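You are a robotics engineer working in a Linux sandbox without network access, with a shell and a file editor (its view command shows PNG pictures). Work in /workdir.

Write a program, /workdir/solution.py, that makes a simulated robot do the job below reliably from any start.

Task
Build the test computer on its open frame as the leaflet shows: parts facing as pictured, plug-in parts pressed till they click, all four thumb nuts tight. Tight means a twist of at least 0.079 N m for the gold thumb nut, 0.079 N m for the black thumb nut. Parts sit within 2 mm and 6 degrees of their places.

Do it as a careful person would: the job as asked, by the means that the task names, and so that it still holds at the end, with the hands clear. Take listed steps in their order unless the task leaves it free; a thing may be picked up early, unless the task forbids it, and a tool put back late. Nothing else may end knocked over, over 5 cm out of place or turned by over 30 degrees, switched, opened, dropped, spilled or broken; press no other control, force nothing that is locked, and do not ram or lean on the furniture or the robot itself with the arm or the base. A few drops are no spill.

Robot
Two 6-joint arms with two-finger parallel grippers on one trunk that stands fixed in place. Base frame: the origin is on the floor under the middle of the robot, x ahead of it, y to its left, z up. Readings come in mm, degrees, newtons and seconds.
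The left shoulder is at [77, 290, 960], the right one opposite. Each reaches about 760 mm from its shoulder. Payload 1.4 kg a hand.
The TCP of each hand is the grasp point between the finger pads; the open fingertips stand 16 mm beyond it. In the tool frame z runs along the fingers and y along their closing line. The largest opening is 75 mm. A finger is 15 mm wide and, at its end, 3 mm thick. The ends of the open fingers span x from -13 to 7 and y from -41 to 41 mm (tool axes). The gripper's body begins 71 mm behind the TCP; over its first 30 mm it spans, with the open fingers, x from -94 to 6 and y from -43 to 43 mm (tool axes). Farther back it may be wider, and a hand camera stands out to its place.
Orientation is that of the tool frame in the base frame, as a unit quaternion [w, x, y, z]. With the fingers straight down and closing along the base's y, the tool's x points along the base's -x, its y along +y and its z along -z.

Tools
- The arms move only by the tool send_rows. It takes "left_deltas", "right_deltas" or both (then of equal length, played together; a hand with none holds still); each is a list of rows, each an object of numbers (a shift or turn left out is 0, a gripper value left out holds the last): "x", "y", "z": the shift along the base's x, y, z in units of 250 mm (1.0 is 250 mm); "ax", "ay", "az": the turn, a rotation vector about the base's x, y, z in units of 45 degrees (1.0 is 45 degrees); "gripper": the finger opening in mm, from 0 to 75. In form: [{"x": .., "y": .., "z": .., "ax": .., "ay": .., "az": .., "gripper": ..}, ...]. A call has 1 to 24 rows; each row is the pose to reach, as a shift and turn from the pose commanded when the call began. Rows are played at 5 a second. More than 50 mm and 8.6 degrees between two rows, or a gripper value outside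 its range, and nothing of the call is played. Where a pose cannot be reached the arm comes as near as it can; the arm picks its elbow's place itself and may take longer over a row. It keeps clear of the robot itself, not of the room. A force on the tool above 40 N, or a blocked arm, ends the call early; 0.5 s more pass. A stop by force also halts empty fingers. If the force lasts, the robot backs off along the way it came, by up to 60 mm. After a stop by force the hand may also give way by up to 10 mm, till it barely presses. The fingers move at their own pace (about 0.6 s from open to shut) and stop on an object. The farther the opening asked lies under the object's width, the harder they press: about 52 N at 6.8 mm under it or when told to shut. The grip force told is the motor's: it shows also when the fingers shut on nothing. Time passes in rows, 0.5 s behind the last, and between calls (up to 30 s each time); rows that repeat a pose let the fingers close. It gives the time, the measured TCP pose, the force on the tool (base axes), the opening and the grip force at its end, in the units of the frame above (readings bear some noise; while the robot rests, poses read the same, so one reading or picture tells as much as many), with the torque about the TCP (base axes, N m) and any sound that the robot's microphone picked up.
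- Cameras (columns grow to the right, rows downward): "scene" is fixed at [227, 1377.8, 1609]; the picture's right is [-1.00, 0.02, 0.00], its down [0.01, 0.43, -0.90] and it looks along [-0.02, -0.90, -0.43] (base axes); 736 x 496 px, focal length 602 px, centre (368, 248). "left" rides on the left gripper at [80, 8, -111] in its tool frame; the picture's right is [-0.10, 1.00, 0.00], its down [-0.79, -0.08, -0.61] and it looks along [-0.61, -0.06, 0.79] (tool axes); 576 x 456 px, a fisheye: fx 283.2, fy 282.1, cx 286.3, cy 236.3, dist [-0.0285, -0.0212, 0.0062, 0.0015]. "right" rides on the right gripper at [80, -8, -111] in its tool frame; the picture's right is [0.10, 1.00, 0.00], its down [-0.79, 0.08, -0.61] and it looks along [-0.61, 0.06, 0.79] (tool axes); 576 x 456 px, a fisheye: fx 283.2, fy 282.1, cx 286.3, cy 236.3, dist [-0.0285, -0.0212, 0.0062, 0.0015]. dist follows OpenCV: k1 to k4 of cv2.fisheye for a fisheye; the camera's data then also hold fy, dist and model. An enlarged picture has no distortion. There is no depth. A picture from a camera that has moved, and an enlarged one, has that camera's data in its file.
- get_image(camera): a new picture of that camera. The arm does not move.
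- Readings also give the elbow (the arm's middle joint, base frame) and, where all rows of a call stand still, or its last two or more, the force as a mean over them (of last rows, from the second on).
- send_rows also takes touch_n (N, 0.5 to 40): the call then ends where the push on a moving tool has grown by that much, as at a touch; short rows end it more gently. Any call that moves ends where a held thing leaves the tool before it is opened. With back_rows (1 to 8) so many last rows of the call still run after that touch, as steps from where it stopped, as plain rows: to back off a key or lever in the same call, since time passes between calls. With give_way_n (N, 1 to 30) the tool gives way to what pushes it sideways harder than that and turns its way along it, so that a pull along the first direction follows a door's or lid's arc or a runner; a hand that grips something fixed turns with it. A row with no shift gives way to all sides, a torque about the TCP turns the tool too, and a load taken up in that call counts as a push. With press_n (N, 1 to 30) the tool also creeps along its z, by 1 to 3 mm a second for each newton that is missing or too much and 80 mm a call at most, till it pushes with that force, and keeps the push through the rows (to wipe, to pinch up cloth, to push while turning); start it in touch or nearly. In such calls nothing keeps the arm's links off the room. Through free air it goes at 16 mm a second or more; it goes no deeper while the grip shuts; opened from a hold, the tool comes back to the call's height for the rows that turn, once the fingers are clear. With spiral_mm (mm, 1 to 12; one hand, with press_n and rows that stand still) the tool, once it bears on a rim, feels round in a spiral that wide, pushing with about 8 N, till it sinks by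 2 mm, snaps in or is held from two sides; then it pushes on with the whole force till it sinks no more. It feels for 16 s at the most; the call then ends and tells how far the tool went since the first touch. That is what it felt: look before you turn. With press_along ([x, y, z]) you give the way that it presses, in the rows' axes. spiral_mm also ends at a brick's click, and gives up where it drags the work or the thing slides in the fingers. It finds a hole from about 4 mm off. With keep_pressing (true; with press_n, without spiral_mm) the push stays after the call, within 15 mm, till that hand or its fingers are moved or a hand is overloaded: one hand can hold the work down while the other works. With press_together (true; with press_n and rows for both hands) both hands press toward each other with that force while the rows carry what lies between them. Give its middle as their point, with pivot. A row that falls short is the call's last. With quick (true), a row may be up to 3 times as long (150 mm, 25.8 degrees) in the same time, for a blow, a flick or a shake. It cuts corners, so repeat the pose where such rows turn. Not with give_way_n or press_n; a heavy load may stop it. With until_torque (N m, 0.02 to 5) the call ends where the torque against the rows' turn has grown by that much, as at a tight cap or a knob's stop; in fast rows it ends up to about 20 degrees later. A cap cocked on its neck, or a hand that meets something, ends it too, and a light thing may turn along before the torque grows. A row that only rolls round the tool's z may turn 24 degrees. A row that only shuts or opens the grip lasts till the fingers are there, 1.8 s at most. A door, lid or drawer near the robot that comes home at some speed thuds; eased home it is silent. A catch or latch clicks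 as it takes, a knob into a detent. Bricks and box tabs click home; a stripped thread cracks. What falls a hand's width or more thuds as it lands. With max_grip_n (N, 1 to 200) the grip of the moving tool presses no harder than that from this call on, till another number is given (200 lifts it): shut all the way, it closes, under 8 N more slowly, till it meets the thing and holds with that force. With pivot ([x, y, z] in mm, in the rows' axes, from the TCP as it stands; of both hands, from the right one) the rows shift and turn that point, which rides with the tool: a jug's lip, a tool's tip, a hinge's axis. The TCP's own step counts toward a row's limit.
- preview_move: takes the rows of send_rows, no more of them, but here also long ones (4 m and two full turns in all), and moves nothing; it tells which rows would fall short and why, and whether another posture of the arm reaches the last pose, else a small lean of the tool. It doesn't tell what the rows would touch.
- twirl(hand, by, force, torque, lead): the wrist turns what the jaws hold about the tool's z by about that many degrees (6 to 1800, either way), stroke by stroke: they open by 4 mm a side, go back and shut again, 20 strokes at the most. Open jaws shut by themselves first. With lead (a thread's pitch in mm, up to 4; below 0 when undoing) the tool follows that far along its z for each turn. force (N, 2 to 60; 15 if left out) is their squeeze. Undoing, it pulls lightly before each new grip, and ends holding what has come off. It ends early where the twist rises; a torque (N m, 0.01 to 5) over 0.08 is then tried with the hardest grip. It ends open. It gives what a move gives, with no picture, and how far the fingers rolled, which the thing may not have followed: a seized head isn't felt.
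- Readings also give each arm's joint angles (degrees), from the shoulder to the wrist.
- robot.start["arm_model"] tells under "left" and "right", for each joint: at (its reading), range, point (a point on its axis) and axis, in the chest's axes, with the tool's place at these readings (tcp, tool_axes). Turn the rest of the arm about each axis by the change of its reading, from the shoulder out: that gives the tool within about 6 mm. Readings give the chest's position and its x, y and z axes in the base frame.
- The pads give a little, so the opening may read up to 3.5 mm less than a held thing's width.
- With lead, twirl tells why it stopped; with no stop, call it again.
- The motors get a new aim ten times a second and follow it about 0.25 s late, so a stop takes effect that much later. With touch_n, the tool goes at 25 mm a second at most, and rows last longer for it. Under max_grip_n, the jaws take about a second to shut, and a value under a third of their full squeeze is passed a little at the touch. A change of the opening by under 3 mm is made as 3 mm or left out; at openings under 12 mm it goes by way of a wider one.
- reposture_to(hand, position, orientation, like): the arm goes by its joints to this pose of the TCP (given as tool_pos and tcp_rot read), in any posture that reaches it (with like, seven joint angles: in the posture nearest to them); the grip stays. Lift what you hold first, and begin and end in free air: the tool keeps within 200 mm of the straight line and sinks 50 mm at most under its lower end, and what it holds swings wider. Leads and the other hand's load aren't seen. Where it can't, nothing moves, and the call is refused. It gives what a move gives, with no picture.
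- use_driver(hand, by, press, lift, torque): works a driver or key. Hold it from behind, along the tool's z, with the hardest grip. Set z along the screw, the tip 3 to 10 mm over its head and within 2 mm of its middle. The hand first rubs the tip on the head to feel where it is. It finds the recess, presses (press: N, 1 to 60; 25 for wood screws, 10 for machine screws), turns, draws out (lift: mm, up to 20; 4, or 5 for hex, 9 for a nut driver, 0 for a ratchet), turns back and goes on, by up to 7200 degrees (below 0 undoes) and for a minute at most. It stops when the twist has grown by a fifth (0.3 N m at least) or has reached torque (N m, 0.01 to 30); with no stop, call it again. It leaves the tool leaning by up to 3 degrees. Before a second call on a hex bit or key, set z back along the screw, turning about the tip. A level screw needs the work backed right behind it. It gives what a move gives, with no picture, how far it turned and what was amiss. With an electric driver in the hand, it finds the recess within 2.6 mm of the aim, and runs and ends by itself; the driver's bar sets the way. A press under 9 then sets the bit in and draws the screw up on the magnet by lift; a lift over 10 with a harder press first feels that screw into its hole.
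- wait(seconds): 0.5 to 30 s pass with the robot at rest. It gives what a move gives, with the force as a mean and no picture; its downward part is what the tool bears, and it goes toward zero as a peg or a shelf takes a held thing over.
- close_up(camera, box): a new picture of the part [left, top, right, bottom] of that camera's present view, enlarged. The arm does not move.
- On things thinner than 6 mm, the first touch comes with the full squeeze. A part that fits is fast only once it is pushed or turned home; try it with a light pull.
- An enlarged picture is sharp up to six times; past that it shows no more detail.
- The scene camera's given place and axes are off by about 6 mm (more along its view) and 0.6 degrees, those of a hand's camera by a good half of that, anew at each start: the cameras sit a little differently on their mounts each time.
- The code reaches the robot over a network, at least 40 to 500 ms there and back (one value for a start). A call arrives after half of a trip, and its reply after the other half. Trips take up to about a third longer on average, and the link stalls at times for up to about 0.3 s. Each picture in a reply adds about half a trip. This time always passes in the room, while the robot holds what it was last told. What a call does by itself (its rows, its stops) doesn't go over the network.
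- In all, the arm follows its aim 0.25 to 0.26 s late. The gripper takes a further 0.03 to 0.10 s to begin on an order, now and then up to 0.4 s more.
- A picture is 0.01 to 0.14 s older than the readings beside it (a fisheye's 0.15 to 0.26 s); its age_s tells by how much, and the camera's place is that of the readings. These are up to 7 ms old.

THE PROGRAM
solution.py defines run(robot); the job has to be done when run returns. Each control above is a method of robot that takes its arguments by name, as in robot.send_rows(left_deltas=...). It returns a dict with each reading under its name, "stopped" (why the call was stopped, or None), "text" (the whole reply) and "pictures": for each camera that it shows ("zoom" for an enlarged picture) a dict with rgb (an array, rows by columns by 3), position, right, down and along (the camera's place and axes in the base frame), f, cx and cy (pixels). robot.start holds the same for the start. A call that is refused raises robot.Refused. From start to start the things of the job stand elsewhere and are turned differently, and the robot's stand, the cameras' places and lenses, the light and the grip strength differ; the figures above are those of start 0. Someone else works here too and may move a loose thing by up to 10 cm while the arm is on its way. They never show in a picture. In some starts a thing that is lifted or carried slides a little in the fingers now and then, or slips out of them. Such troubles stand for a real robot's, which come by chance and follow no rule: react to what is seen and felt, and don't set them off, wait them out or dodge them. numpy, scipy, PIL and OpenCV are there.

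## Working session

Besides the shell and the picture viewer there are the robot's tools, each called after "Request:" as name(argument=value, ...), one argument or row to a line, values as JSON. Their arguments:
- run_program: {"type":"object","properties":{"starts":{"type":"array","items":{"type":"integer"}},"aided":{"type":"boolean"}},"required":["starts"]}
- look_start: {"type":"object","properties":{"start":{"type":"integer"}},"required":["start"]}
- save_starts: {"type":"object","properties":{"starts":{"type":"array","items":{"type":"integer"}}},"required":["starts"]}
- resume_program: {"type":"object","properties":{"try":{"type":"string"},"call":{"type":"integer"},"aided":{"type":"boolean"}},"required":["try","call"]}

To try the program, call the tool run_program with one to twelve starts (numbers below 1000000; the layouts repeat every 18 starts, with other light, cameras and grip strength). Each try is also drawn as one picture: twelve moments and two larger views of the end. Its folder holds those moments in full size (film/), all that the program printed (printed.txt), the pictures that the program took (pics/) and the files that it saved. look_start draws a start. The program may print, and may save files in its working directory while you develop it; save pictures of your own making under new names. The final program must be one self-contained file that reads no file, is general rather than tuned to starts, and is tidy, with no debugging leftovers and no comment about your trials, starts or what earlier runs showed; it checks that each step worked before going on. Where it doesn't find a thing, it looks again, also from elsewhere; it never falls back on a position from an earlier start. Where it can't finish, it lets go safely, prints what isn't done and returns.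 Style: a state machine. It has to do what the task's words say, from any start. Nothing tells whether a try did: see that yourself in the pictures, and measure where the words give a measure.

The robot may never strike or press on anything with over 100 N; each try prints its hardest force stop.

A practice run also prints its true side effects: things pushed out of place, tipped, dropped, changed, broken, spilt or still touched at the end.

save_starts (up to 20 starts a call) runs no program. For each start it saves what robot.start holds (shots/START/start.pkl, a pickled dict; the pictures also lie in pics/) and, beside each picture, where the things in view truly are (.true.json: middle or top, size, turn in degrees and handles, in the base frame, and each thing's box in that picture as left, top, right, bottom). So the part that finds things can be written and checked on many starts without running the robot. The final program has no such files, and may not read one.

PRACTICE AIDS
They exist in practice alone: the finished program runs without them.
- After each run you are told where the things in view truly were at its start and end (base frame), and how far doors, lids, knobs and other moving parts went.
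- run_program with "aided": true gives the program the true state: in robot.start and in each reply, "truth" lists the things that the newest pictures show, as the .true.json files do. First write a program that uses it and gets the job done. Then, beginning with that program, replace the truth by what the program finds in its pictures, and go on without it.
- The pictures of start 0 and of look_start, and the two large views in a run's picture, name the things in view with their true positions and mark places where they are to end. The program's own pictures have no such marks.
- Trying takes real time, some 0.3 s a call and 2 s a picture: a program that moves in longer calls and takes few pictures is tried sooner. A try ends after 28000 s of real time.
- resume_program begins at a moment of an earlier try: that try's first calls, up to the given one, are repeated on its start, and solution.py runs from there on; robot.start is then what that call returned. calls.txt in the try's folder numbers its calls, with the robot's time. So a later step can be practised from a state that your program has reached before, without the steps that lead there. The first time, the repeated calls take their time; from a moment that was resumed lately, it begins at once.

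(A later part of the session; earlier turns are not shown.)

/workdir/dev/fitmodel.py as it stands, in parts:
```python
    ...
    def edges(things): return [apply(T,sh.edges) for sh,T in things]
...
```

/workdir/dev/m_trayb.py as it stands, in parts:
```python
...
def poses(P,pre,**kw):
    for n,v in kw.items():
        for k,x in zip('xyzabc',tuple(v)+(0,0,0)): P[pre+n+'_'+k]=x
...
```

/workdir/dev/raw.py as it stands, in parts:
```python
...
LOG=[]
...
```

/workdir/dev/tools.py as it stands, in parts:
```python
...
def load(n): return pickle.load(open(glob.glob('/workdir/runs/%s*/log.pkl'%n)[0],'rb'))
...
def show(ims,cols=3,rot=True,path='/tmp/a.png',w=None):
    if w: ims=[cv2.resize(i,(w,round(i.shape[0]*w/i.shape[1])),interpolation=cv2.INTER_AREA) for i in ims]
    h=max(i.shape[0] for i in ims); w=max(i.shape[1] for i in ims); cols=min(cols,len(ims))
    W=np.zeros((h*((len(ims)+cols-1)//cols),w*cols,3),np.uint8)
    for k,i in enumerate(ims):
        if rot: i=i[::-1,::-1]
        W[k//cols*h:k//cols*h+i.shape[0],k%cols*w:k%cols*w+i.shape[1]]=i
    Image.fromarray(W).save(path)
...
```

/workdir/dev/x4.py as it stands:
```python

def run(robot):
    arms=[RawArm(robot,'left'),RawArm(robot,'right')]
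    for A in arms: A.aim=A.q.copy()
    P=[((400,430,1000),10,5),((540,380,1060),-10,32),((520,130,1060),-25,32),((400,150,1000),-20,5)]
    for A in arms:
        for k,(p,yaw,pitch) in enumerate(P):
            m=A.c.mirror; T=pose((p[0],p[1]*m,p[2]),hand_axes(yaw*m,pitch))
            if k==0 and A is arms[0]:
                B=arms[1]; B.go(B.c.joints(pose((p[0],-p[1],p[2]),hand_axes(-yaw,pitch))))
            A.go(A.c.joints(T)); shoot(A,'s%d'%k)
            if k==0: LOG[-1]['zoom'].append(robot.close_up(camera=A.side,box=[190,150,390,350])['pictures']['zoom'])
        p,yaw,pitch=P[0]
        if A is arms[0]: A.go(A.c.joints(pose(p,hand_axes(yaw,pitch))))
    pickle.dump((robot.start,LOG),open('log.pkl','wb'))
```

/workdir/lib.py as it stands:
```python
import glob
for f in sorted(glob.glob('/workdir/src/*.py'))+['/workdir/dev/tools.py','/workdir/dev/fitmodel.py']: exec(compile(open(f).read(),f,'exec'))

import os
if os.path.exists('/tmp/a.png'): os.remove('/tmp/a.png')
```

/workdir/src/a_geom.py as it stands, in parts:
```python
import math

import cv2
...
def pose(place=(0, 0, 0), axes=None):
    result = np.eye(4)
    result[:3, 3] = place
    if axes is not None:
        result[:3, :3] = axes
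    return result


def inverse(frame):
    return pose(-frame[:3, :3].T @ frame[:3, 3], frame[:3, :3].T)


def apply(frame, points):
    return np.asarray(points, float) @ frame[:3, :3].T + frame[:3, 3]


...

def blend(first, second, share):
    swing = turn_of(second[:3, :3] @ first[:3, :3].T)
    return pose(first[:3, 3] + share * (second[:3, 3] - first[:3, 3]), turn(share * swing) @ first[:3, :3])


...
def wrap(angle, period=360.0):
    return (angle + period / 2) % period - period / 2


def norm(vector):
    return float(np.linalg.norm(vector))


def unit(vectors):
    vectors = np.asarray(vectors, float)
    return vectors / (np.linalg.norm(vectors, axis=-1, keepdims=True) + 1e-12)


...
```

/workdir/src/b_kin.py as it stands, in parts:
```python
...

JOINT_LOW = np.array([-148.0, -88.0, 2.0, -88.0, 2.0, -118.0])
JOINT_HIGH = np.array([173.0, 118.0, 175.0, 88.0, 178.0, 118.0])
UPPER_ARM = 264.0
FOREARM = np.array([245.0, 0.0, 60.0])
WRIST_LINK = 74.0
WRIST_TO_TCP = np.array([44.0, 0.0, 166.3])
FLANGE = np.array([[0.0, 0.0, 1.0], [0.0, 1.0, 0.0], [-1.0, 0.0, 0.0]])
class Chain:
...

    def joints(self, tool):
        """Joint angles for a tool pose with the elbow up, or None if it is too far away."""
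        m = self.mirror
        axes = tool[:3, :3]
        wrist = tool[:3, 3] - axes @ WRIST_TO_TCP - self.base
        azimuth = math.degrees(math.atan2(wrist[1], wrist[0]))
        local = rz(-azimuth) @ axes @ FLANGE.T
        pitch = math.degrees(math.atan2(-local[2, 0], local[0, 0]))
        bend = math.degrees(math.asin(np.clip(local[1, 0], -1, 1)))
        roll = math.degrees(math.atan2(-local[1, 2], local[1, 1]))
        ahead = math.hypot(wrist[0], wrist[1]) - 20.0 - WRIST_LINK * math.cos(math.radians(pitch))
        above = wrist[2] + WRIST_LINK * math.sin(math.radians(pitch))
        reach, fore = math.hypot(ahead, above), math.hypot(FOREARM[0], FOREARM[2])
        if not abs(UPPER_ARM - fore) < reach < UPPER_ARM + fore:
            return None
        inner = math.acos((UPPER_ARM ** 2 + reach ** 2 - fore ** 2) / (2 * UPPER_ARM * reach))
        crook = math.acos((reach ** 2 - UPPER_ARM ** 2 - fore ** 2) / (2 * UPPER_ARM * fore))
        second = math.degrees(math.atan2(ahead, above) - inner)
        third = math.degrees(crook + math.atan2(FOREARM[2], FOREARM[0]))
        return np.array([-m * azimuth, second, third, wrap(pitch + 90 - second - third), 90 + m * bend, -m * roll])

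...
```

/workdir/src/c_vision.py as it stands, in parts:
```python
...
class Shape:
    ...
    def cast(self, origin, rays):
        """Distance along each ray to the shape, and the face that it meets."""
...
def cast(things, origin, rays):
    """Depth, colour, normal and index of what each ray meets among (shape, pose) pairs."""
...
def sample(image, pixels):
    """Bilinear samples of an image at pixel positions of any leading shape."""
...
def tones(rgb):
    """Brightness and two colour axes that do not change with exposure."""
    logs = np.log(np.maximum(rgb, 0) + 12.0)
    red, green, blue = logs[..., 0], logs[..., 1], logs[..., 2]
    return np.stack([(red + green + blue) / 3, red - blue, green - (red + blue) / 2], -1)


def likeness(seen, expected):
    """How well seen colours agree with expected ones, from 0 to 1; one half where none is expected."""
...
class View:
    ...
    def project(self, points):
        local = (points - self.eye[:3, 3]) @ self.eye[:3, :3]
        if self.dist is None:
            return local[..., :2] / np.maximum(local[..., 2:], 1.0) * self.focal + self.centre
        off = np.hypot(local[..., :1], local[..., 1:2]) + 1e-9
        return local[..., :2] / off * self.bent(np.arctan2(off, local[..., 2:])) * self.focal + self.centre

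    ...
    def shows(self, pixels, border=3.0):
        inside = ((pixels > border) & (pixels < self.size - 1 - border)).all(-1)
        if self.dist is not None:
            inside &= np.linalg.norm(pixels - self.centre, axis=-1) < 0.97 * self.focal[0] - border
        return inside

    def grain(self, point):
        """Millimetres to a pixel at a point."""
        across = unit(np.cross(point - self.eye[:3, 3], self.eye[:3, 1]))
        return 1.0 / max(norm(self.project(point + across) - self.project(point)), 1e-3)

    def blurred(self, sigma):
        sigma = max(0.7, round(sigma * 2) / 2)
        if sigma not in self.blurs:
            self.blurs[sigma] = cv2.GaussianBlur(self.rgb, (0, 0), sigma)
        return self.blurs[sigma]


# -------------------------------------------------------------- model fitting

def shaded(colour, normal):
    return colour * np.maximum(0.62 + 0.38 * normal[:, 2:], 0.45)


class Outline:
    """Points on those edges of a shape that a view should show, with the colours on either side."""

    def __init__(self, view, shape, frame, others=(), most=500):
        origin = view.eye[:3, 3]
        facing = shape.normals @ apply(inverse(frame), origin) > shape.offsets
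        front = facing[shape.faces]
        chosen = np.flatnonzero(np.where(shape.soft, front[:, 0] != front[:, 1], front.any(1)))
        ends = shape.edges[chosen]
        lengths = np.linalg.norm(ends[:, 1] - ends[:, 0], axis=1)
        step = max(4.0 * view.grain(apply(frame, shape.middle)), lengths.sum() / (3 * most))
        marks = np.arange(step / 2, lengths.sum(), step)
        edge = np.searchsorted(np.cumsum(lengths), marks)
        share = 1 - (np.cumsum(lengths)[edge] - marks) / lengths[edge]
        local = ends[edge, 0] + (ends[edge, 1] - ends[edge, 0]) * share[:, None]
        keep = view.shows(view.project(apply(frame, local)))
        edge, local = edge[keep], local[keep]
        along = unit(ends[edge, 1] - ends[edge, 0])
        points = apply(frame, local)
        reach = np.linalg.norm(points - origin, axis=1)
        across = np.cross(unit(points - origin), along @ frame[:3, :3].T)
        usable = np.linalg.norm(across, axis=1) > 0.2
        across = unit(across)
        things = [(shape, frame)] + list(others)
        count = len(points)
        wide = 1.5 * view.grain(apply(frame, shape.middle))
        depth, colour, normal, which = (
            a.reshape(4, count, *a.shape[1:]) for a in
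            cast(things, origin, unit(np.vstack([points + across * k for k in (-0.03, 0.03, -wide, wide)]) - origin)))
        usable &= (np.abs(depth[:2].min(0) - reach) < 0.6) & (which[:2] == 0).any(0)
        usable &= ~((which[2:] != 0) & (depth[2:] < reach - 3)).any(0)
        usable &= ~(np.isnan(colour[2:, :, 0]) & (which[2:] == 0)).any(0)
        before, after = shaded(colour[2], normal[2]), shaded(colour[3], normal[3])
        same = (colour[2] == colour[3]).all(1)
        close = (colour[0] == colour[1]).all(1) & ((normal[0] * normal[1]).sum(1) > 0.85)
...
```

Request:
run_program(
  starts=[9,11,14,15,16,17],
)

```text
start 9: the program ran to its end; ended at 27 s after 20 calls; force stops 0; side effects: none; picture: runs/021_start9/film.png
truly, at the start (base frame, mm): open test frame middle [605.0, 68.0, 756.0], turned -170.0 degrees; bare mainboard middle [613.0, 293.0, 776.0], turned -90.0 degrees; desktop processor middle [465.0, 355.0, 758.0], turned -90.0 degrees; contact frame middle [477.0, 257.0, 759.0], turned -90.0 degrees; gold thumb nut middle [412.0, 437.0, 747.0], turned -103.0 degrees; black thumb nut middle [565.0, 429.0, 747.0], turned 11.0 degrees; purple memory module middle [449.0, -210.0, 760.0], turned -90.0 degrees; gold thumb nut middle [408.0, -77.0, 747.0], turned -28.0 degrees; black thumb nut middle [402.0, -146.0, 747.0], turned 163.0 degrees; purple memory module middle [490.0, -210.0, 760.0], turned -90.0 degrees; chipset heat sink middle [431.0, -5.0, 749.0], turned -138.0 degrees; start button module middle [423.0, 52.0, 748.0], turned 74.0 degrees; plug-in power module middle [470.0, -327.0, 763.0], turned -90.0 degrees; tower cooler middle [705.0, -130.0, 770.0], turned 50.0 degrees; cooler fan middle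 [712.0, -278.0, 756.0], turned -9.0 degrees; slim graphics card middle [615.0, -330.0, 783.0], turned -90.0 degrees
truly, at the end (base frame, mm): open test frame middle [605.0, 68.0, 756.0], turned -170.0 degrees; bare mainboard middle [613.0, 293.0, 776.0], turned -90.0 degrees; desktop processor middle [465.0, 355.0, 758.0], turned -90.0 degrees; contact frame middle [477.0, 257.0, 759.0], turned -90.0 degrees; gold thumb nut middle [412.0, 437.0, 747.0], turned -103.0 degrees; black thumb nut middle [565.0, 429.0, 747.0], turned 11.0 degrees; purple memory module middle [449.0, -210.0, 760.0], turned -90.0 degrees; gold thumb nut middle [408.0, -77.0, 747.0], turned -28.0 degrees; black thumb nut middle [402.0, -146.0, 747.0], turned 163.0 degrees; purple memory module middle [490.0, -210.0, 760.0], turned -90.0 degrees; chipset heat sink middle [431.0, -5.0, 749.0], turned -138.0 degrees; start button module middle [423.0, 52.0, 748.0], turned 74.0 degrees; plug-in power module middle [470.0, -327.0, 763.0], turned -90.0 degrees; tower cooler middle [705.0, -130.0, 770.0], turned 50.0 degrees; cooler fan middle [712.0, -278.0, 756.0], turned -9.0 degrees; slim graphics card middle [615.0, -330.0, 783.0], turned -90.0 degrees

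start 11: the program ran to its end; ended at 21 s after 20 calls; force stops 0; side effects: none; picture: runs/021_start11/film.png
truly, at the start (base frame, mm): open test frame middle [505.0, -27.0, 756.0], turned -89.0 degrees; bare mainboard middle [515.0, 245.0, 776.0], turned -90.0 degrees; desktop processor middle [365.0, 305.0, 758.0], turned -90.0 degrees; contact frame middle [365.0, 210.0, 759.0], turned -90.0 degrees; gold thumb nut middle [314.0, -58.0, 747.0], turned 26.0 degrees; black thumb nut middle [340.0, 386.0, 747.0], turned 62.0 degrees; purple memory module middle [349.0, -260.0, 760.0], turned -90.0 degrees; gold thumb nut middle [357.0, -50.0, 747.0], turned 14.0 degrees; black thumb nut middle [311.0, -330.0, 747.0], turned -87.0 degrees; purple memory module middle [390.0, -260.0, 760.0], turned -90.0 degrees; chipset heat sink middle [648.0, -132.0, 749.0], turned 26.0 degrees; start button module middle [308.0, -140.0, 748.0], turned 5.0 degrees; plug-in power module middle [370.0, -376.0, 763.0], turned -90.0 degrees; tower cooler middle [616.0, -308.0, 768.0], turned -111.0 degrees; cooler fan middle [452.0, -230.0, 784.0], turned -90.0 degrees; slim graphics card middle [515.0, -380.0, 783.0], turned -90.0 degrees
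truly, at the end (base frame, mm): open test frame middle [505.0, -27.0, 756.0], turned -89.0 degrees; bare mainboard middle [515.0, 245.0, 776.0], turned -90.0 degrees; desktop processor middle [365.0, 305.0, 758.0], turned -90.0 degrees; contact frame middle [365.0, 210.0, 759.0], turned -90.0 degrees; gold thumb nut middle [314.0, -58.0, 747.0], turned 26.0 degrees; black thumb nut middle [340.0, 386.0, 747.0], turned 62.0 degrees; purple memory module middle [349.0, -260.0, 760.0], turned -90.0 degrees; gold thumb nut middle [357.0, -50.0, 747.0], turned 14.0 degrees; black thumb nut middle [311.0, -330.0, 747.0], turned -87.0 degrees; purple memory module middle [390.0, -260.0, 760.0], turned -90.0 degrees; chipset heat sink middle [648.0, -132.0, 749.0], turned 26.0 degrees; start button module middle [308.0, -140.0, 748.0], turned 5.0 degrees; plug-in power module middle [370.0, -376.0, 763.0], turned -90.0 degrees; tower cooler middle [616.0, -308.0, 768.0], turned -111.0 degrees; cooler fan middle [452.0, -230.0, 784.0], turned -90.0 degrees; slim graphics card middle [515.0, -380.0, 783.0], turned -90.0 degrees

start 14: the program ran to its end; ended at 21 s after 20 calls; force stops 0; side effects: none; picture: runs/021_start14/film.png
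truly, at the start (base frame, mm): open test frame middle [569.0, 193.0, 756.0], turned -82.0 degrees; bare mainboard middle [565.0, 445.0, 776.0], turned -90.0 degrees; desktop processor middle [415.0, 505.0, 758.0], turned -90.0 degrees; contact frame middle [434.0, 413.0, 758.0], turned -90.0 degrees; gold thumb nut middle [429.0, 165.0, 747.0], turned 103.0 degrees; black thumb nut middle [356.0, 302.0, 747.0], turned -62.0 degrees; purple memory module middle [399.0, -60.0, 760.0], turned -90.0 degrees; gold thumb nut middle [429.0, 293.0, 747.0], turned -28.0 degrees; black thumb nut middle [368.0, 234.0, 747.0], turned 177.0 degrees; purple memory module middle [440.0, -60.0, 760.0], turned -90.0 degrees; chipset heat sink middle [420.0, 208.0, 749.0], turned -167.0 degrees; start button module middle [358.0, 185.0, 748.0], turned 137.0 degrees; plug-in power module middle [420.0, -177.0, 763.0], turned -90.0 degrees; tower cooler middle [659.0, -8.0, 771.0], turned -82.0 degrees; cooler fan middle [572.0, -60.0, 784.0], turned -102.0 degrees; slim graphics card middle [565.0, -180.0, 783.0], turned -90.0 degrees
truly, at the end (base frame, mm): open test frame middle [569.0, 193.0, 756.0], turned -82.0 degrees; bare mainboard middle [565.0, 445.0, 776.0], turned -90.0 degrees; desktop processor middle [415.0, 505.0, 758.0], turned -90.0 degrees; contact frame middle [434.0, 413.0, 758.0], turned -90.0 degrees; gold thumb nut middle [429.0, 165.0, 747.0], turned 103.0 degrees; black thumb nut middle [356.0, 302.0, 747.0], turned -62.0 degrees; purple memory module middle [399.0, -60.0, 760.0], turned -90.0 degrees; gold thumb nut middle [429.0, 293.0, 747.0], turned -28.0 degrees; black thumb nut middle [368.0, 234.0, 747.0], turned 177.0 degrees; purple memory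 module middle [440.0, -60.0, 760.0], turned -90.0 degrees; chipset heat sink middle [420.0, 208.0, 749.0], turned -167.0 degrees; start button module middle [358.0, 185.0, 748.0], turned 137.0 degrees; plug-in power module middle [420.0, -177.0, 763.0], turned -90.0 degrees; tower cooler middle [659.0, -8.0, 771.0], turned -82.0 degrees; cooler fan middle [572.0, -60.0, 784.0], turned -102.0 degrees; slim graphics card middle [565.0, -180.0, 783.0], turned -90.0 degrees

start 15: the program ran to its end; ended at 25 s after 20 calls; force stops 0; side effects: none; picture: runs/021_start15/film.png
truly, at the start (base frame, mm): open test frame middle [565.0, 42.0, 756.0], turned -83.0 degrees; bare mainboard middle [565.0, 295.0, 776.0], turned -90.0 degrees; desktop processor middle [415.0, 355.0, 758.0], turned -90.0 degrees; contact frame middle [415.0, 260.0, 759.0], turned -90.0 degrees; gold thumb nut middle [390.0, 88.0, 747.0], turned 122.0 degrees; black thumb nut middle [410.0, 138.0, 747.0], turned 46.0 degrees; purple memory module middle [399.0, -210.0, 760.0], turned -90.0 degrees; gold thumb nut middle [350.0, 191.0, 747.0], turned 159.0 degrees; black thumb nut middle [555.0, -111.0, 747.0], turned -166.0 degrees; purple memory module middle [440.0, -210.0, 760.0], turned -90.0 degrees; chipset heat sink middle [406.0, 24.0, 749.0], turned 64.0 degrees; start button module middle [680.0, -193.0, 748.0], turned 33.0 degrees; plug-in power module middle [420.0, -327.0, 763.0], turned -90.0 degrees; tower cooler middle [599.0, -180.0, 797.0], turned -90.0 degrees; cooler fan middle [791.0, -180.0, 752.0], turned -145.0 degrees; slim graphics card middle [565.0, -330.0, 783.0], turned -90.0 degrees
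truly, at the end (base frame, mm): open test frame middle [565.0, 42.0, 756.0], turned -83.0 degrees; bare mainboard middle [565.0, 295.0, 776.0], turned -90.0 degrees; desktop processor middle [415.0, 355.0, 758.0], turned -90.0 degrees; contact frame middle [415.0, 260.0, 759.0], turned -90.0 degrees; gold thumb nut middle [390.0, 88.0, 747.0], turned 122.0 degrees; black thumb nut middle [410.0, 138.0, 747.0], turned 46.0 degrees; purple memory module middle [399.0, -210.0, 760.0], turned -90.0 degrees; gold thumb nut middle [350.0, 191.0, 747.0], turned 159.0 degrees; black thumb nut middle [555.0, -111.0, 747.0], turned -166.0 degrees; purple memory module middle [440.0, -210.0, 760.0], turned -90.0 degrees; chipset heat sink middle [406.0, 24.0, 749.0], turned 64.0 degrees; plug-in power module middle [420.0, -327.0, 763.0], turned -90.0 degrees; tower cooler middle [599.0, -180.0, 797.0], turned -90.0 degrees; cooler fan middle [791.0, -180.0, 752.0], turned -145.0 degrees; slim graphics card middle [565.0, -330.0, 783.0], turned -90.0 degrees; test drive middle [545.0, -273.0, 794.0], turned -90.0 degrees

start 16: the program ran to its end; ended at 22 s after 20 calls; force stops 0; side effects: none; picture: runs/021_start16/film.png
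truly, at the start (base frame, mm): open test frame middle [627.0, 91.0, 756.0], turned 85.0 degrees; bare mainboard middle [615.0, 345.0, 776.0], turned -90.0 degrees; desktop processor middle [470.0, 405.0, 758.0], turned -79.0 degrees; contact frame middle [469.0, 314.0, 759.0], turned -92.0 degrees; gold thumb nut middle [402.0, 403.0, 747.0], turned 125.0 degrees; black thumb nut middle [436.0, -32.0, 747.0], turned -83.0 degrees; purple memory module middle [449.0, -160.0, 760.0], turned -90.0 degrees; gold thumb nut middle [419.0, 83.0, 747.0], turned -63.0 degrees; black thumb nut middle [435.0, 49.0, 747.0], turned 5.0 degrees; purple memory module middle [490.0, -160.0, 760.0], turned -90.0 degrees; chipset heat sink middle [473.0, 75.0, 749.0], turned -76.0 degrees; start button module middle [421.0, 215.0, 748.0], turned -110.0 degrees; plug-in power module middle [470.0, -277.0, 763.0], turned -90.0 degrees; tower cooler middle [649.0, -130.0, 797.0], turned -90.0 degrees; cooler fan middle [552.0, -130.0, 784.0], turned -90.0 degrees; slim graphics card middle [615.0, -280.0, 783.0], turned -90.0 degrees
truly, at the end (base frame, mm): open test frame middle [627.0, 91.0, 756.0], turned 85.0 degrees; bare mainboard middle [615.0, 345.0, 776.0], turned -90.0 degrees; desktop processor middle [470.0, 405.0, 758.0], turned -79.0 degrees; contact frame middle [469.0, 314.0, 759.0], turned -92.0 degrees; gold thumb nut middle [402.0, 403.0, 747.0], turned 125.0 degrees; black thumb nut middle [436.0, -32.0, 747.0], turned -83.0 degrees; purple memory module middle [449.0, -160.0, 760.0], turned -90.0 degrees; gold thumb nut middle [419.0, 83.0, 747.0], turned -63.0 degrees; black thumb nut middle [435.0, 49.0, 747.0], turned 5.0 degrees; purple memory module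 middle [490.0, -160.0, 760.0], turned -90.0 degrees; chipset heat sink middle [473.0, 75.0, 749.0], turned -76.0 degrees; start button module middle [421.0, 215.0, 748.0], turned -110.0 degrees; plug-in power module middle [470.0, -277.0, 763.0], turned -90.0 degrees; tower cooler middle [649.0, -130.0, 797.0], turned -90.0 degrees; cooler fan middle [552.0, -130.0, 784.0], turned -90.0 degrees; slim graphics card middle [615.0, -280.0, 783.0], turned -90.0 degrees

start 17: the program ran to its end; ended at 22 s after 20 calls; force stops 0; side effects: none; picture: runs/021_start17/film.png
truly, at the start (base frame, mm): open test frame middle [545.0, 35.0, 756.0], turned -90.0 degrees; bare mainboard middle [565.0, 295.0, 776.0], turned -90.0 degrees; desktop processor middle [417.0, 352.0, 758.0], turned -85.0 degrees; contact frame middle [415.0, 260.0, 759.0], turned -90.0 degrees; gold thumb nut middle [352.0, -96.0, 747.0], turned -46.0 degrees; black thumb nut middle [342.0, 243.0, 747.0], turned -69.0 degrees; purple memory module middle [399.0, -210.0, 760.0], turned -90.0 degrees; gold thumb nut middle [408.0, 56.0, 747.0], turned -60.0 degrees; black thumb nut middle [678.0, -26.0, 747.0], turned 149.0 degrees; purple memory module middle [440.0, -210.0, 760.0], turned -90.0 degrees; chipset heat sink middle [399.0, 105.0, 749.0], turned 159.0 degrees; start button module middle [399.0, 159.0, 748.0], turned 117.0 degrees; plug-in power module middle [420.0, -327.0, 763.0], turned -90.0 degrees; tower cooler middle [594.0, -145.0, 774.0], turned 24.0 degrees; cooler fan middle [356.0, -21.0, 752.0], turned 92.0 degrees; slim graphics card middle [565.0, -330.0, 783.0], turned -90.0 degrees
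truly, at the end (base frame, mm): open test frame middle [545.0, 35.0, 756.0], turned -90.0 degrees; bare mainboard middle [565.0, 295.0, 776.0], turned -90.0 degrees; desktop processor middle [417.0, 352.0, 758.0], turned -85.0 degrees; contact frame middle [415.0, 260.0, 759.0], turned -90.0 degrees; gold thumb nut middle [352.0, -96.0, 747.0], turned -46.0 degrees; black thumb nut middle [342.0, 243.0, 747.0], turned -69.0 degrees; purple memory module middle [399.0, -210.0, 760.0], turned -90.0 degrees; gold thumb nut middle [408.0, 56.0, 747.0], turned -60.0 degrees; black thumb nut middle [678.0, -26.0, 747.0], turned 149.0 degrees; purple memory module middle [440.0, -210.0, 760.0], turned -90.0 degrees; chipset heat sink middle [399.0, 105.0, 749.0], turned 159.0 degrees; start button module middle [399.0, 159.0, 748.0], turned 117.0 degrees; plug-in power module middle [420.0, -327.0, 763.0], turned -90.0 degrees; tower cooler middle [594.0, -145.0, 774.0], turned 24.0 degrees; cooler fan middle [356.0, -21.0, 752.0], turned 92.0 degrees; slim graphics card middle [565.0, -330.0, 783.0], turned -90.0 degrees
```

```bash
cd /workdir
python3 - <<'EOF'
exec(open('lib.py').read())
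st,L=load('020_start8')
show([e['pic']['rgb'] for e in L]+[L[0]['zoom'][0]['rgb'][60:516]],3)
EOF
```

```text
(no output)
```

View /tmp/a.png

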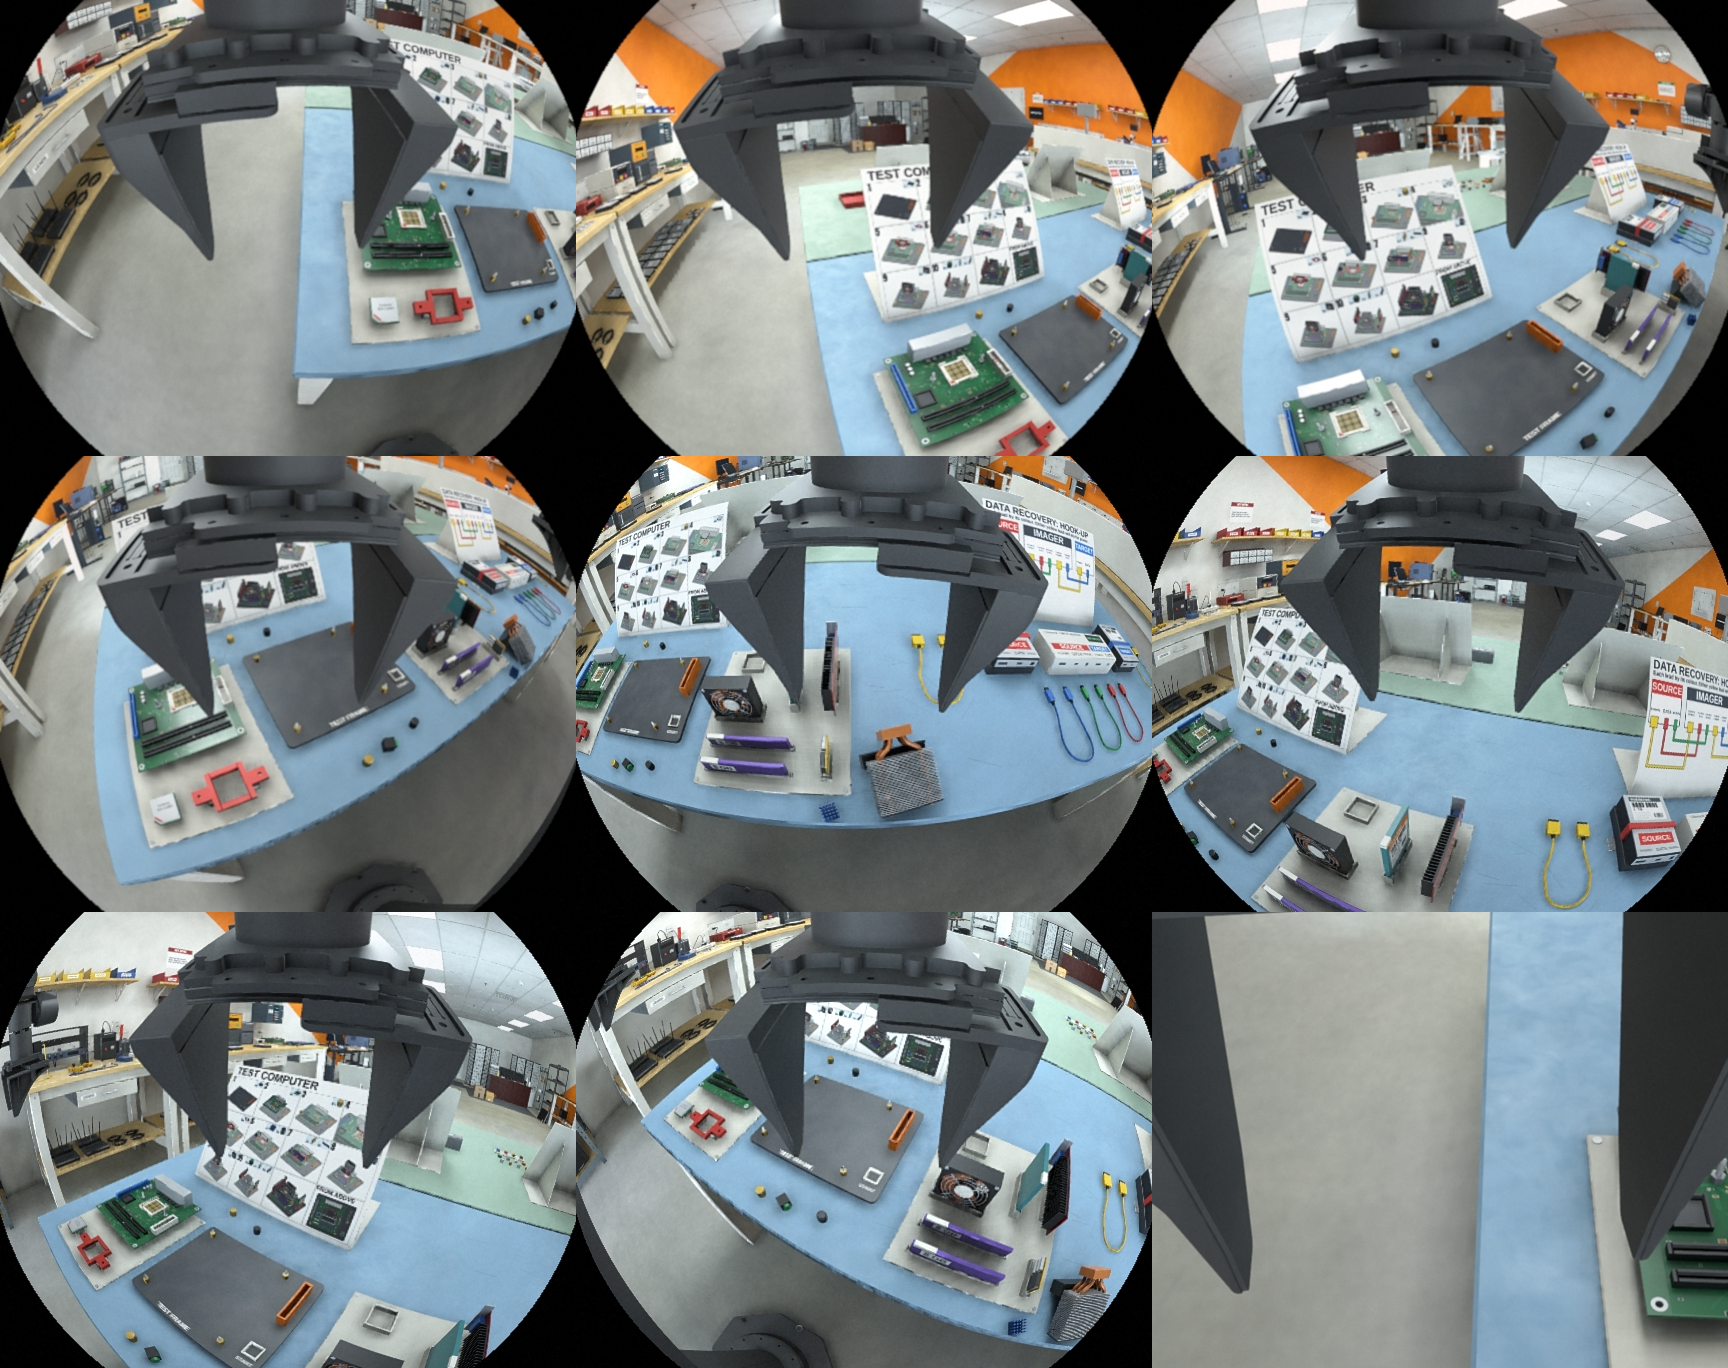

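```bash
cd /workdir && git init -q 2>/dev/null; cat > .gitignore <<'EOF'
runs
shots
pics
start0
*.pkl
EOF
git add -A >/dev/null 2>&1; git commit -qm "models" 2>&1 | head -2; mkdir -p old && cp src/c_vision.py old/c_vision1.py
python3 - <<'EOF'
s=open('src/b_kin.py').read()
i=s.index("    def joints(self, tool):")
s=s[:i]+'''    def joints(self, tools):
        """Joint angles for one or many tool poses, with the elbow up. Too far a pose gives an overstretched elbow."""
        m = self.mirror
        axes = tools[..., :3, :3]
        wrist = tools[..., :3, 3] - axes @ WRIST_TO_TCP - self.base
        azimuth = np.arctan2(wrist[..., 1], wrist[..., 0])
        cos, sin = np.cos(azimuth)[..., None], np.sin(azimuth)[..., None]
        rows = axes @ FLANGE.T
        forward, side = cos * rows[..., 0, :] + sin * rows[..., 1, :], cos * rows[..., 1, :] - sin * rows[..., 0, :]
        pitch = np.arctan2(-rows[..., 2, 0], forward[..., 0])
        bend = np.arcsin(np.clip(side[..., 0], -1, 1))
        roll = np.arctan2(-side[..., 2], side[..., 1])
        ahead = np.hypot(wrist[..., 0], wrist[..., 1]) - 20.0 - WRIST_LINK * np.cos(pitch)
        above = wrist[..., 2] + WRIST_LINK * np.sin(pitch)
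        reach, fore = np.hypot(ahead, above), math.hypot(FOREARM[0], FOREARM[2])
        inner = np.arccos(np.clip((UPPER_ARM ** 2 + reach ** 2 - fore ** 2) / (2 * UPPER_ARM * reach), -1, 1))
        crook = np.arccos(np.clip((reach ** 2 - UPPER_ARM ** 2 - fore ** 2) / (2 * UPPER_ARM * fore), -1, 1))
        second = np.arctan2(ahead, above) - inner
        third = crook + math.atan2(FOREARM[2], FOREARM[0]) - np.maximum(reach / (UPPER_ARM + fore) - 1, 0)
        fourth = wrap(pitch + np.pi / 2 - second - third, 2 * np.pi)
        return np.degrees(np.stack([-m * azimuth, second, third, fourth, np.pi / 2 + m * bend, -m * roll], -1))


def leeway(q):
    """Degrees left before a joint ends or the elbow is stretched; negative where out of reach."""
    return np.minimum(np.minimum(q - JOINT_LOW, JOINT_HIGH - q).min(-1), (q[..., 2] - 19.0) / 2)
'''
s=s.replace("JOINT_LOW = np.array([-148.0, -88.0, 2.0, -88.0, 2.0, -118.0])","JOINT_LOW = np.array([-100.0, -88.0, 2.0, -88.0, 12.0, -118.0])").replace("JOINT_HIGH = np.array([173.0, 118.0, 175.0, 88.0, 178.0, 118.0])","JOINT_HIGH = np.array([100.0, 118.0, 165.0, 88.0, 168.0, 118.0])")
open('src/b_kin.py','w').write(s)

s=open('src/c_vision.py').read()
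i=s.index("# -------------------------------------------------------------- model fitting")
s=s[:i]+'''# -------------------------------------------------------------- model fitting

def shaded(colour, normal):
    return colour * np.maximum(0.62 + 0.38 * normal[:, 2:], 0.45)


def points_along(ends, step):
    """Evenly spaced points on a set of edges, with the index of the edge for each."""
    lengths = np.linalg.norm(ends[:, 1] - ends[:, 0], axis=1)
    totals = np.cumsum(lengths)
    marks = np.arange(step / 2, lengths.sum(), step)
    edge = np.minimum(np.searchsorted(totals, marks), len(totals) - 1)
    share = 1 - (totals[edge] - marks) / lengths[edge]
    return ends[edge, 0] + (ends[edge, 1] - ends[edge, 0]) * share[:, None], edge


class Outline:
    """Points on those edges of a shape that a view should show, with the colours on either side."""

    def __init__(self, view, shape, frame, others=(), most=500):
        origin = view.eye[:3, 3]
        facing = shape.normals @ apply(inverse(frame), origin) > shape.offsets
        front = facing[shape.faces]
        ends = shape.edges[np.where(shape.soft, front[:, 0] != front[:, 1], front.any(1))]
        step = np.linalg.norm(ends[:, 1] - ends[:, 0], axis=1).sum() / 1500 + 0.01
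        points = apply(frame, points_along(ends, step)[0])
        points = points[view.shows(view.project(points))]
        self.grain = view.grain(np.median(points, axis=0)) if len(points) else 1e3
        local, edge = points_along(ends, max(3.0 * self.grain, step * len(points) / (3 * most)))
        keep = view.shows(view.project(apply(frame, local)))
        edge, local = edge[keep], local[keep]
        along = unit(ends[edge, 1] - ends[edge, 0])
        points = apply(frame, local)
        reach = np.linalg.norm(points - origin, axis=1)
        across = np.cross(unit(points - origin), along @ frame[:3, :3].T)
        usable = np.linalg.norm(across, axis=1) > 0.2
        across = unit(across)
        sides = np.vstack([points + across * k for k in (-0.03, 0.03, -1.5 * self.grain, 1.5 * self.grain)])
        depth, colour, normal, which = (a.reshape(4, len(points), *a.shape[1:]) for a in
                                        cast([(shape, frame), *others], origin, unit(sides - origin)))
        usable &= (np.abs(depth[:2].min(0) - reach) < 0.6) & (which[:2] == 0).any(0)
        usable &= ~((which[2:] != 0) & (depth[2:] < reach - 3)).any(0)
        usable &= ~(np.isnan(colour[2:, :, 0]) & (which[2:] == 0)).any(0)
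        same = (colour[2] == colour[3]).all(1)
        usable &= ~((colour[0] == colour[1]).all(1) & ((normal[0] * normal[1]).sum(1) > 0.85))
        usable &= ~(same & ((normal[2] * normal[3]).sum(1) > 0.85))
        self.points, self.along, self.across = local[usable], along[usable], across[usable] @ frame[:3, :3]
        self.before, self.after = shaded(colour[2], normal[2])[usable], shaded(colour[3], normal[3])[usable]
        change = np.nan_to_num(self.after - self.before)
        self.signed = (np.linalg.norm(change, axis=1) > 45) & ~same[usable]
        self.toward = unit(change)
        self.weight = np.where(self.signed, 1.0, np.where(same[usable], 0.35, 0.7))
        self.view, self.frame = view, frame

    def in_picture(self):
        """Pixel, direction along the edge and direction across it for each point."""
        points, axes = apply(self.frame, self.points), self.frame[:3, :3]
        pixels = self.view.project(points)
        along = unit(self.view.project(points + 0.1 * self.along @ axes.T) - pixels)
        across = along[:, ::-1] * (1, -1)
        side = self.view.project(points + 0.1 * self.across @ axes.T) - pixels
        return pixels, along, across * np.sign((across * side).sum(1))[:, None]

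    def slopes(self, middle):
        """Pixels that each point moves across its edge for a twist about a middle."""
        points = apply(self.frame, self.points)
        pixels, _, across = self.in_picture()
        slope = np.stack([((self.view.project(points + 0.1 * e) - pixels) * across).sum(1) * 10 for e in np.eye(3)], 1)
        return np.hstack([slope, np.radians(np.cross(points - middle, slope))])

    def strength(self, before, after):
        """How much colours on the two sides of each point look like its edge, from 0 to 1."""
        change = after - before
        size = np.linalg.norm(change, axis=-1)
        size = np.where(self.signed, np.maximum((change * self.toward).sum(-1), 0), size)
        return size / (size + 8.0 + 0.1 * (before + after).mean(-1))

    def profiles(self, offsets, sigma):
        """Edge evidence at the given pixel offsets across each point's edge."""
        pixels, along, across = self.in_picture()
        image = self.view.blurred(sigma)
        pitch = offsets[1] - offsets[0]
        near, far = max(1, round(sigma / pitch)), max(2, round(2.2 * sigma / pitch))
        stretch = offsets[0] + pitch * np.arange(-far, len(offsets) + far)
        spots = pixels + stretch[:, None, None] * across
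        line = sum(sample(image, spots + k * sigma * along) for k in (-1.5, 0, 1.5)) / 3
        count = len(offsets)
        score = self.strength(line[far - near:far - near + count], line[far + near:far + near + count])
        score = score ** 2 * (0.3 + 0.7 * np.sqrt(likeness(line[:count], self.before) *
                                                 likeness(line[2 * far:], self.after)))
        return (score * self.view.shows(spots[far:far + count])).T

    def rate(self, frames, blur):
        """Edge evidence for poses near the outline's own. blur: in millimetres."""
        if len(self.points) < 4:
            return np.zeros(len(frames))
        sigma = min(max(0.8, blur / self.grain), 10.0)
        image = self.view.blurred(sigma)
        across = self.in_picture()[2] * 1.3 * sigma
        pixels = self.view.project(placed(frames, self.points))
        before, after = sample(image, pixels - across), sample(image, pixels + across)
        value = self.strength(before, after) * (0.15 + 0.85 * np.sqrt(
            likeness(before, self.before) * likeness(after, self.after)))
        return value * self.view.shows(pixels) @ self.weight / (self.weight.sum() + 3)


class Pattern:
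    """Points on a shape and round it, with the colours that a view should show there."""

    def __init__(self, view, shape, frame, others=(), across=18):
        origin = view.eye[:3, 3]
        pixels = view.project(apply(frame, np.vstack([shape.corners, shape.edges.mean(1)])))
        margin = 0.1 * np.ptp(pixels, axis=0).max() + 1
        low, high = np.maximum(pixels.min(0) - margin, 0), np.minimum(pixels.max(0) + margin, view.size)
        step = math.sqrt(np.prod(np.maximum(high - low, 1))) / across
        grid = np.stack(np.meshgrid(*(np.arange(a, max(b, a + 1), step) for a, b in zip(low, high))), -1)
        rays = view.rays(grid.reshape(-1, 2))
        depth, colour, normal, which = cast([(shape, frame), *others], origin, rays)
        own = which == 0
        near = cv2.dilate(own.reshape(grid.shape[:2]).astype(np.uint8), np.ones((5, 5))).ravel() > 0
        distance = norm(apply(frame, shape.middle) - origin)
        keep = near & ~np.isnan(colour[:, 0]) & view.shows(grid.reshape(-1, 2))
        keep &= own | (depth > distance - shape.radius)
        depth = np.where(own, depth, np.minimum(depth, distance + shape.radius))
        self.points = apply(inverse(frame), origin + rays[keep] * depth[keep, None])
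        self.colours, self.own = shaded(colour, normal)[keep], own[keep]
        _, kind, counts = np.unique(np.c_[colour, own][keep], axis=0, return_inverse=True, return_counts=True)
        self.weight = 1 / np.sqrt(counts[kind.ravel()] + 6.0)
        self.view = view

    def rate(self, frames):
        """Agreement of the colours for poses near the pattern's own, from 0 to 1."""
        if self.own.sum() < 4:
            return np.zeros(len(frames))
        pixels = self.view.project(placed(frames, self.points))
        value = likeness(sample(self.view.blurred(0.7), pixels), self.colours)
        value = np.where(self.view.shows(pixels), value, 0.3)
        inner, outer = self.weight * self.own, self.weight * ~self.own
        return value @ inner / inner.sum() * np.sqrt((value @ outer + 0.3) / (outer.sum() + 0.4))


def peaks(scores, offsets):
    """Keeps only the local maxima of each profile, at their exact offsets."""
    left, centre, right = scores[:, :-2], scores[:, 1:-1], scores[:, 2:]
    top = (centre > left) & (centre >= right)
    exact = 0.5 * (left - right) / np.minimum(left - 2 * centre + right, -1e-9)
    return centre * top, offsets[1:-1] + np.clip(exact, -0.5, 0.5) * (offsets[1] - offsets[0])


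class Match:
    """The pose of a shape in some views, found from a guess and its covariance (twists about the shape's middle)."""

    def __init__(self, views, shape, guess, covariance, others=(), most=400):
        self.views, self.shape, self.guess, self.others, self.most = views, shape, guess, others, most
        self.middle = apply(guess, shape.middle)
        self.prior = self.covariance = covariance
        self.twist, self.support, self.count = np.zeros(6), 0.0, 0

    @property
    def frame(self):
        return twisted(self.guess, self.middle, self.twist)

    @property
    def surprise(self):
        return math.sqrt(self.twist @ np.linalg.solve(self.prior, self.twist))

    def outlines(self, most):
        found = [Outline(view, self.shape, self.frame, self.others, most) for view in self.views]
        return [outline for outline in found if len(outline.points) >= 4]

    def colouring(self):
        """How well the colours agree at the fitted pose."""
        patterns = [Pattern(view, self.shape, self.frame, self.others) for view in self.views]
        seen = [pattern.own.sum() * 1.0 for pattern in patterns]
        return sum(p.rate(self.frame[None])[0] * n for p, n in zip(patterns, seen)) / (sum(seen) + 1)

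    def solve(self):
        """Searches as widely as the covariance asks for, then draws the shape onto the edges."""
        outlines = self.outlines(120)
        if not outlines:
            return self
        slopes = np.vstack([outline.slopes(self.middle) * outline.grain for outline in outlines])
        doubt = math.sqrt(np.mean((slopes @ self.prior * slopes).sum(1)))
        if doubt < 0.8:
            return self.refine(3.0 * doubt)
        trials = []
        for twist in self.search(outlines, slopes, doubt):
            trial = copy.copy(self)
            trial.twist = twist
            trials.append(trial.refine(1.8))
        return max(trials, key=lambda trial: trial.support - 0.004 * trial.surprise ** 2)

    def search(self, outlines, slopes, doubt):
        """Promising twists, by drawing ever closer samples round the best ones."""
        random = np.random.default_rng(0)
        root = np.linalg.cholesky(self.prior)
        sizes, ways = np.linalg.eigh(root.T @ slopes.T @ slopes @ root / len(slopes))
        root, sizes = root @ ways, np.sqrt(np.maximum(sizes, 1e-6))
        patterns = [Pattern(outline.view, self.shape, self.guess, self.others) for outline in outlines]
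        best, width = np.zeros((1, 6)), 1.3 * doubt
        while True:
            draws = best[random.integers(len(best), size=500)]
            draws = np.vstack([best, draws + random.normal(size=(500, 6)) * np.minimum(width / sizes, 1.3 / len(best) ** 0.3)])
            frames = twisted(self.guess, self.middle, draws @ root.T)
            scores = sum(outline.rate(frames, 0.25 * width) for outline in outlines)
            scores += sum(pattern.rate(frames) for pattern in patterns) * min(width / 2, 1.5)
            scores = scores / len(outlines) - 0.002 * (draws ** 2).sum(1)
            order = np.argsort(-scores)
            best = draws[spaced(draws * sizes, order, 0.45 * width, 8)]
            width *= 0.45
            if width < 0.5:
                close = order[scores[order] > 0.88 * scores.max()]
                return draws[spaced(draws * sizes, close if len(close) else order, 1.5, 2)] @ root.T

    def refine(self, reach):
        """Draws the shape onto the edges that lie within a reach in millimetres."""
        prior = np.linalg.inv(self.prior)
        while True:
            outlines = self.outlines(self.most)
            if not outlines:
                self.support, self.count, self.covariance = 0.0, 0, self.prior
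                return self
            lines = []
            for outline in outlines:
                wide = max(reach / outline.grain, 3.0)
                offsets = np.linspace(-wide - 1, wide + 1, int(min(4 * wide, 40)) // 2 * 2 + 5)
                scores = outline.profiles(offsets, max(0.8, min(wide / 6, 0.5 / outline.grain)))
                lines.append((outline.slopes(self.middle + self.twist[:3]), *peaks(scores, offsets), outline.weight, wide))
            step = np.zeros(6)
            for narrow in (0.6, 0.6, 0.45, 0.45, 0.3, 0.3, 0.25):
                information, pull, found, total = prior.copy(), -prior @ self.twist, 0.0, 0.0
                for rows, scores, places, weight, wide in lines:
                    width = max(narrow * wide, 0.9)
                    chance = scores * np.exp(-0.5 * ((places - (rows @ step)[:, None]) / width) ** 2)
                    mass = chance.sum(1)
                    target = (chance * places).sum(1) / (mass + 1e-12)
                    trust = weight * mass / (mass + 0.05)
                    scale = min(1.0, 40.0 / weight.sum()) * trust / (0.7 * width) ** 2
                    information += (rows.T * scale) @ rows
                    pull += rows.T @ (scale * target)
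                    found, total = found + trust.sum(), total + weight.sum()
                step = np.linalg.solve(information, pull)
            self.twist = self.twist + step
            self.support, self.count, self.covariance = found / total, int(total), np.linalg.inv(information)
            finest = 3.0 * min(outline.grain for outline in outlines)
            if reach <= finest:
                return self
            reach = max(reach / 2.2, 0.9 * finest)
'''
open('src/c_vision.py','w').write(s)

s=open('src/a_geom.py').read()
s=s.replace("import math\n","import copy\nimport math\n")
s=s.replace('''def blend(''','''def placed(frames, points):
    """The same points under many poses."""
    return points @ np.swapaxes(frames[..., :3, :3], -1, -2) + frames[..., None, :3, 3]


def twisted(frame, middle, twists):
    """The pose after one or many twists: a shift and a turn about a middle, in the outer axes."""
    axes = Rotation.from_rotvec(twists[..., 3:], degrees=True).as_matrix()
    result = np.tile(np.eye(4), twists.shape[:-1] + (1, 1))
    result[..., :3, :3] = axes @ frame[:3, :3]
    result[..., :3, 3] = middle + twists[..., :3] + axes @ (frame[:3, 3] - middle)
    return result


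def lever(frame, point):
    """Turns a twist in a frame's own axes about its origin into one in the outer axes about a point."""
    axes = frame[:3, :3]
    result = np.kron(np.eye(2), axes)
    result[:3, 3:] = np.radians(np.cross(axes.T, point - frame[:3, 3])).T
    return result


def variances(spread, axes=None):
    """Covariance of a twist from its spread along the given axes."""
    basis = np.kron(np.eye(2), np.eye(3) if axes is None else axes)
    return basis @ np.diag(np.square(spread, dtype=float)) @ basis.T


def spaced(points, order, distance, count):
    """Indices of the first points in an order that keep a distance from each other."""
    chosen = []
    for index in order:
        if not chosen or np.linalg.norm(points[chosen] - points[index], axis=1).min() > distance:
            chosen.append(index)
            if len(chosen) == count:
                break
    return chosen


def blend(''')
open('src/a_geom.py','w').write(s)
EOF
python3 - <<'EOF'
exec(open('lib.py').read())
# mat colour in the pictures the models were fitted to, and in the surveys
def mat(rgb):
    t=tones(rgb.astype(np.float32)).reshape(-1,3); m=(t[:,1]<-.22)&(t[:,1]>-.8)&(t[:,0]>4.4)&(abs(t[:,2])<.15); return np.median(rgb.reshape(-1,3)[m],0),m.mean().round(2)
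for n in ('012','014','016'):
    L=load(n); L=L[1] if isinstance(L,tuple) else L
    print(n,[(e['side'][0],mat(e['pic']['rgb'])[0].astype(int).tolist()) for e in L[:40:8]])
for f in sorted(glob.glob('runs/02[01]*/log.pkl'))[:15:2]:
    st,L=pickle.load(open(f,'rb')); print(f[5:16],[mat(e['pic']['rgb'][:260])[0].astype(int).tolist() for e in L])
EOF
```

```text
bash: line 113: git: command not found
012 [('l', [108, 138, 150]), ('l', [123, 156, 171]), ('r', [112, 137, 144])]
014 [('l', [122, 149, 164]), ('l', [104, 128, 141]), ('l', [104, 129, 141])]
016 [('l', [65, 74, 90]), ('r', [113, 142, 159])]
020_start0/ [[121, 156, 176], [130, 167, 188], [129, 165, 186], [110, 144, 161], [123, 156, 176], [133, 168, 189], [122, 156, 175], [124, 158, 177]]
020_start2/ [[100, 124, 134], [109, 136, 146], [113, 140, 150], [97, 121, 130], [110, 135, 143], [114, 140, 148], [101, 125, 132], [107, 132, 139]]
020_start4/ [[117, 148, 161], [120, 151, 165], [123, 156, 171], [113, 143, 155], [123, 155, 172], [122, 154, 170], [119, 151, 166], [114, 145, 160]]
020_start6/ [[123, 158, 177], [117, 150, 168], [130, 166, 185], [115, 149, 166], [124, 155, 175], [138, 171, 193], [118, 148, 167], [120, 150, 168]]
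020_start8/ [[135, 168, 191], [158, 196, 223], [138, 171, 195], [130, 162, 186], [132, 169, 198], [130, 167, 194], [134, 171, 199], [141, 180, 208]]
021_start14 [[142, 172, 184], [146, 176, 190], [129, 158, 170], [139, 168, 180], [135, 162, 178], [121, 145, 160], [127, 152, 168], [128, 155, 170]]
021_start16 [[129, 159, 172], [128, 158, 171], [121, 150, 163], [124, 155, 167], [128, 157, 172], [131, 161, 177], [137, 168, 183], [121, 149, 162]]
021_start9/ [[109, 136, 154], [123, 151, 172], [111, 138, 157], [109, 136, 154], [138, 172, 199], [120, 150, 173], [127, 159, 183], [123, 153, 177]]
```

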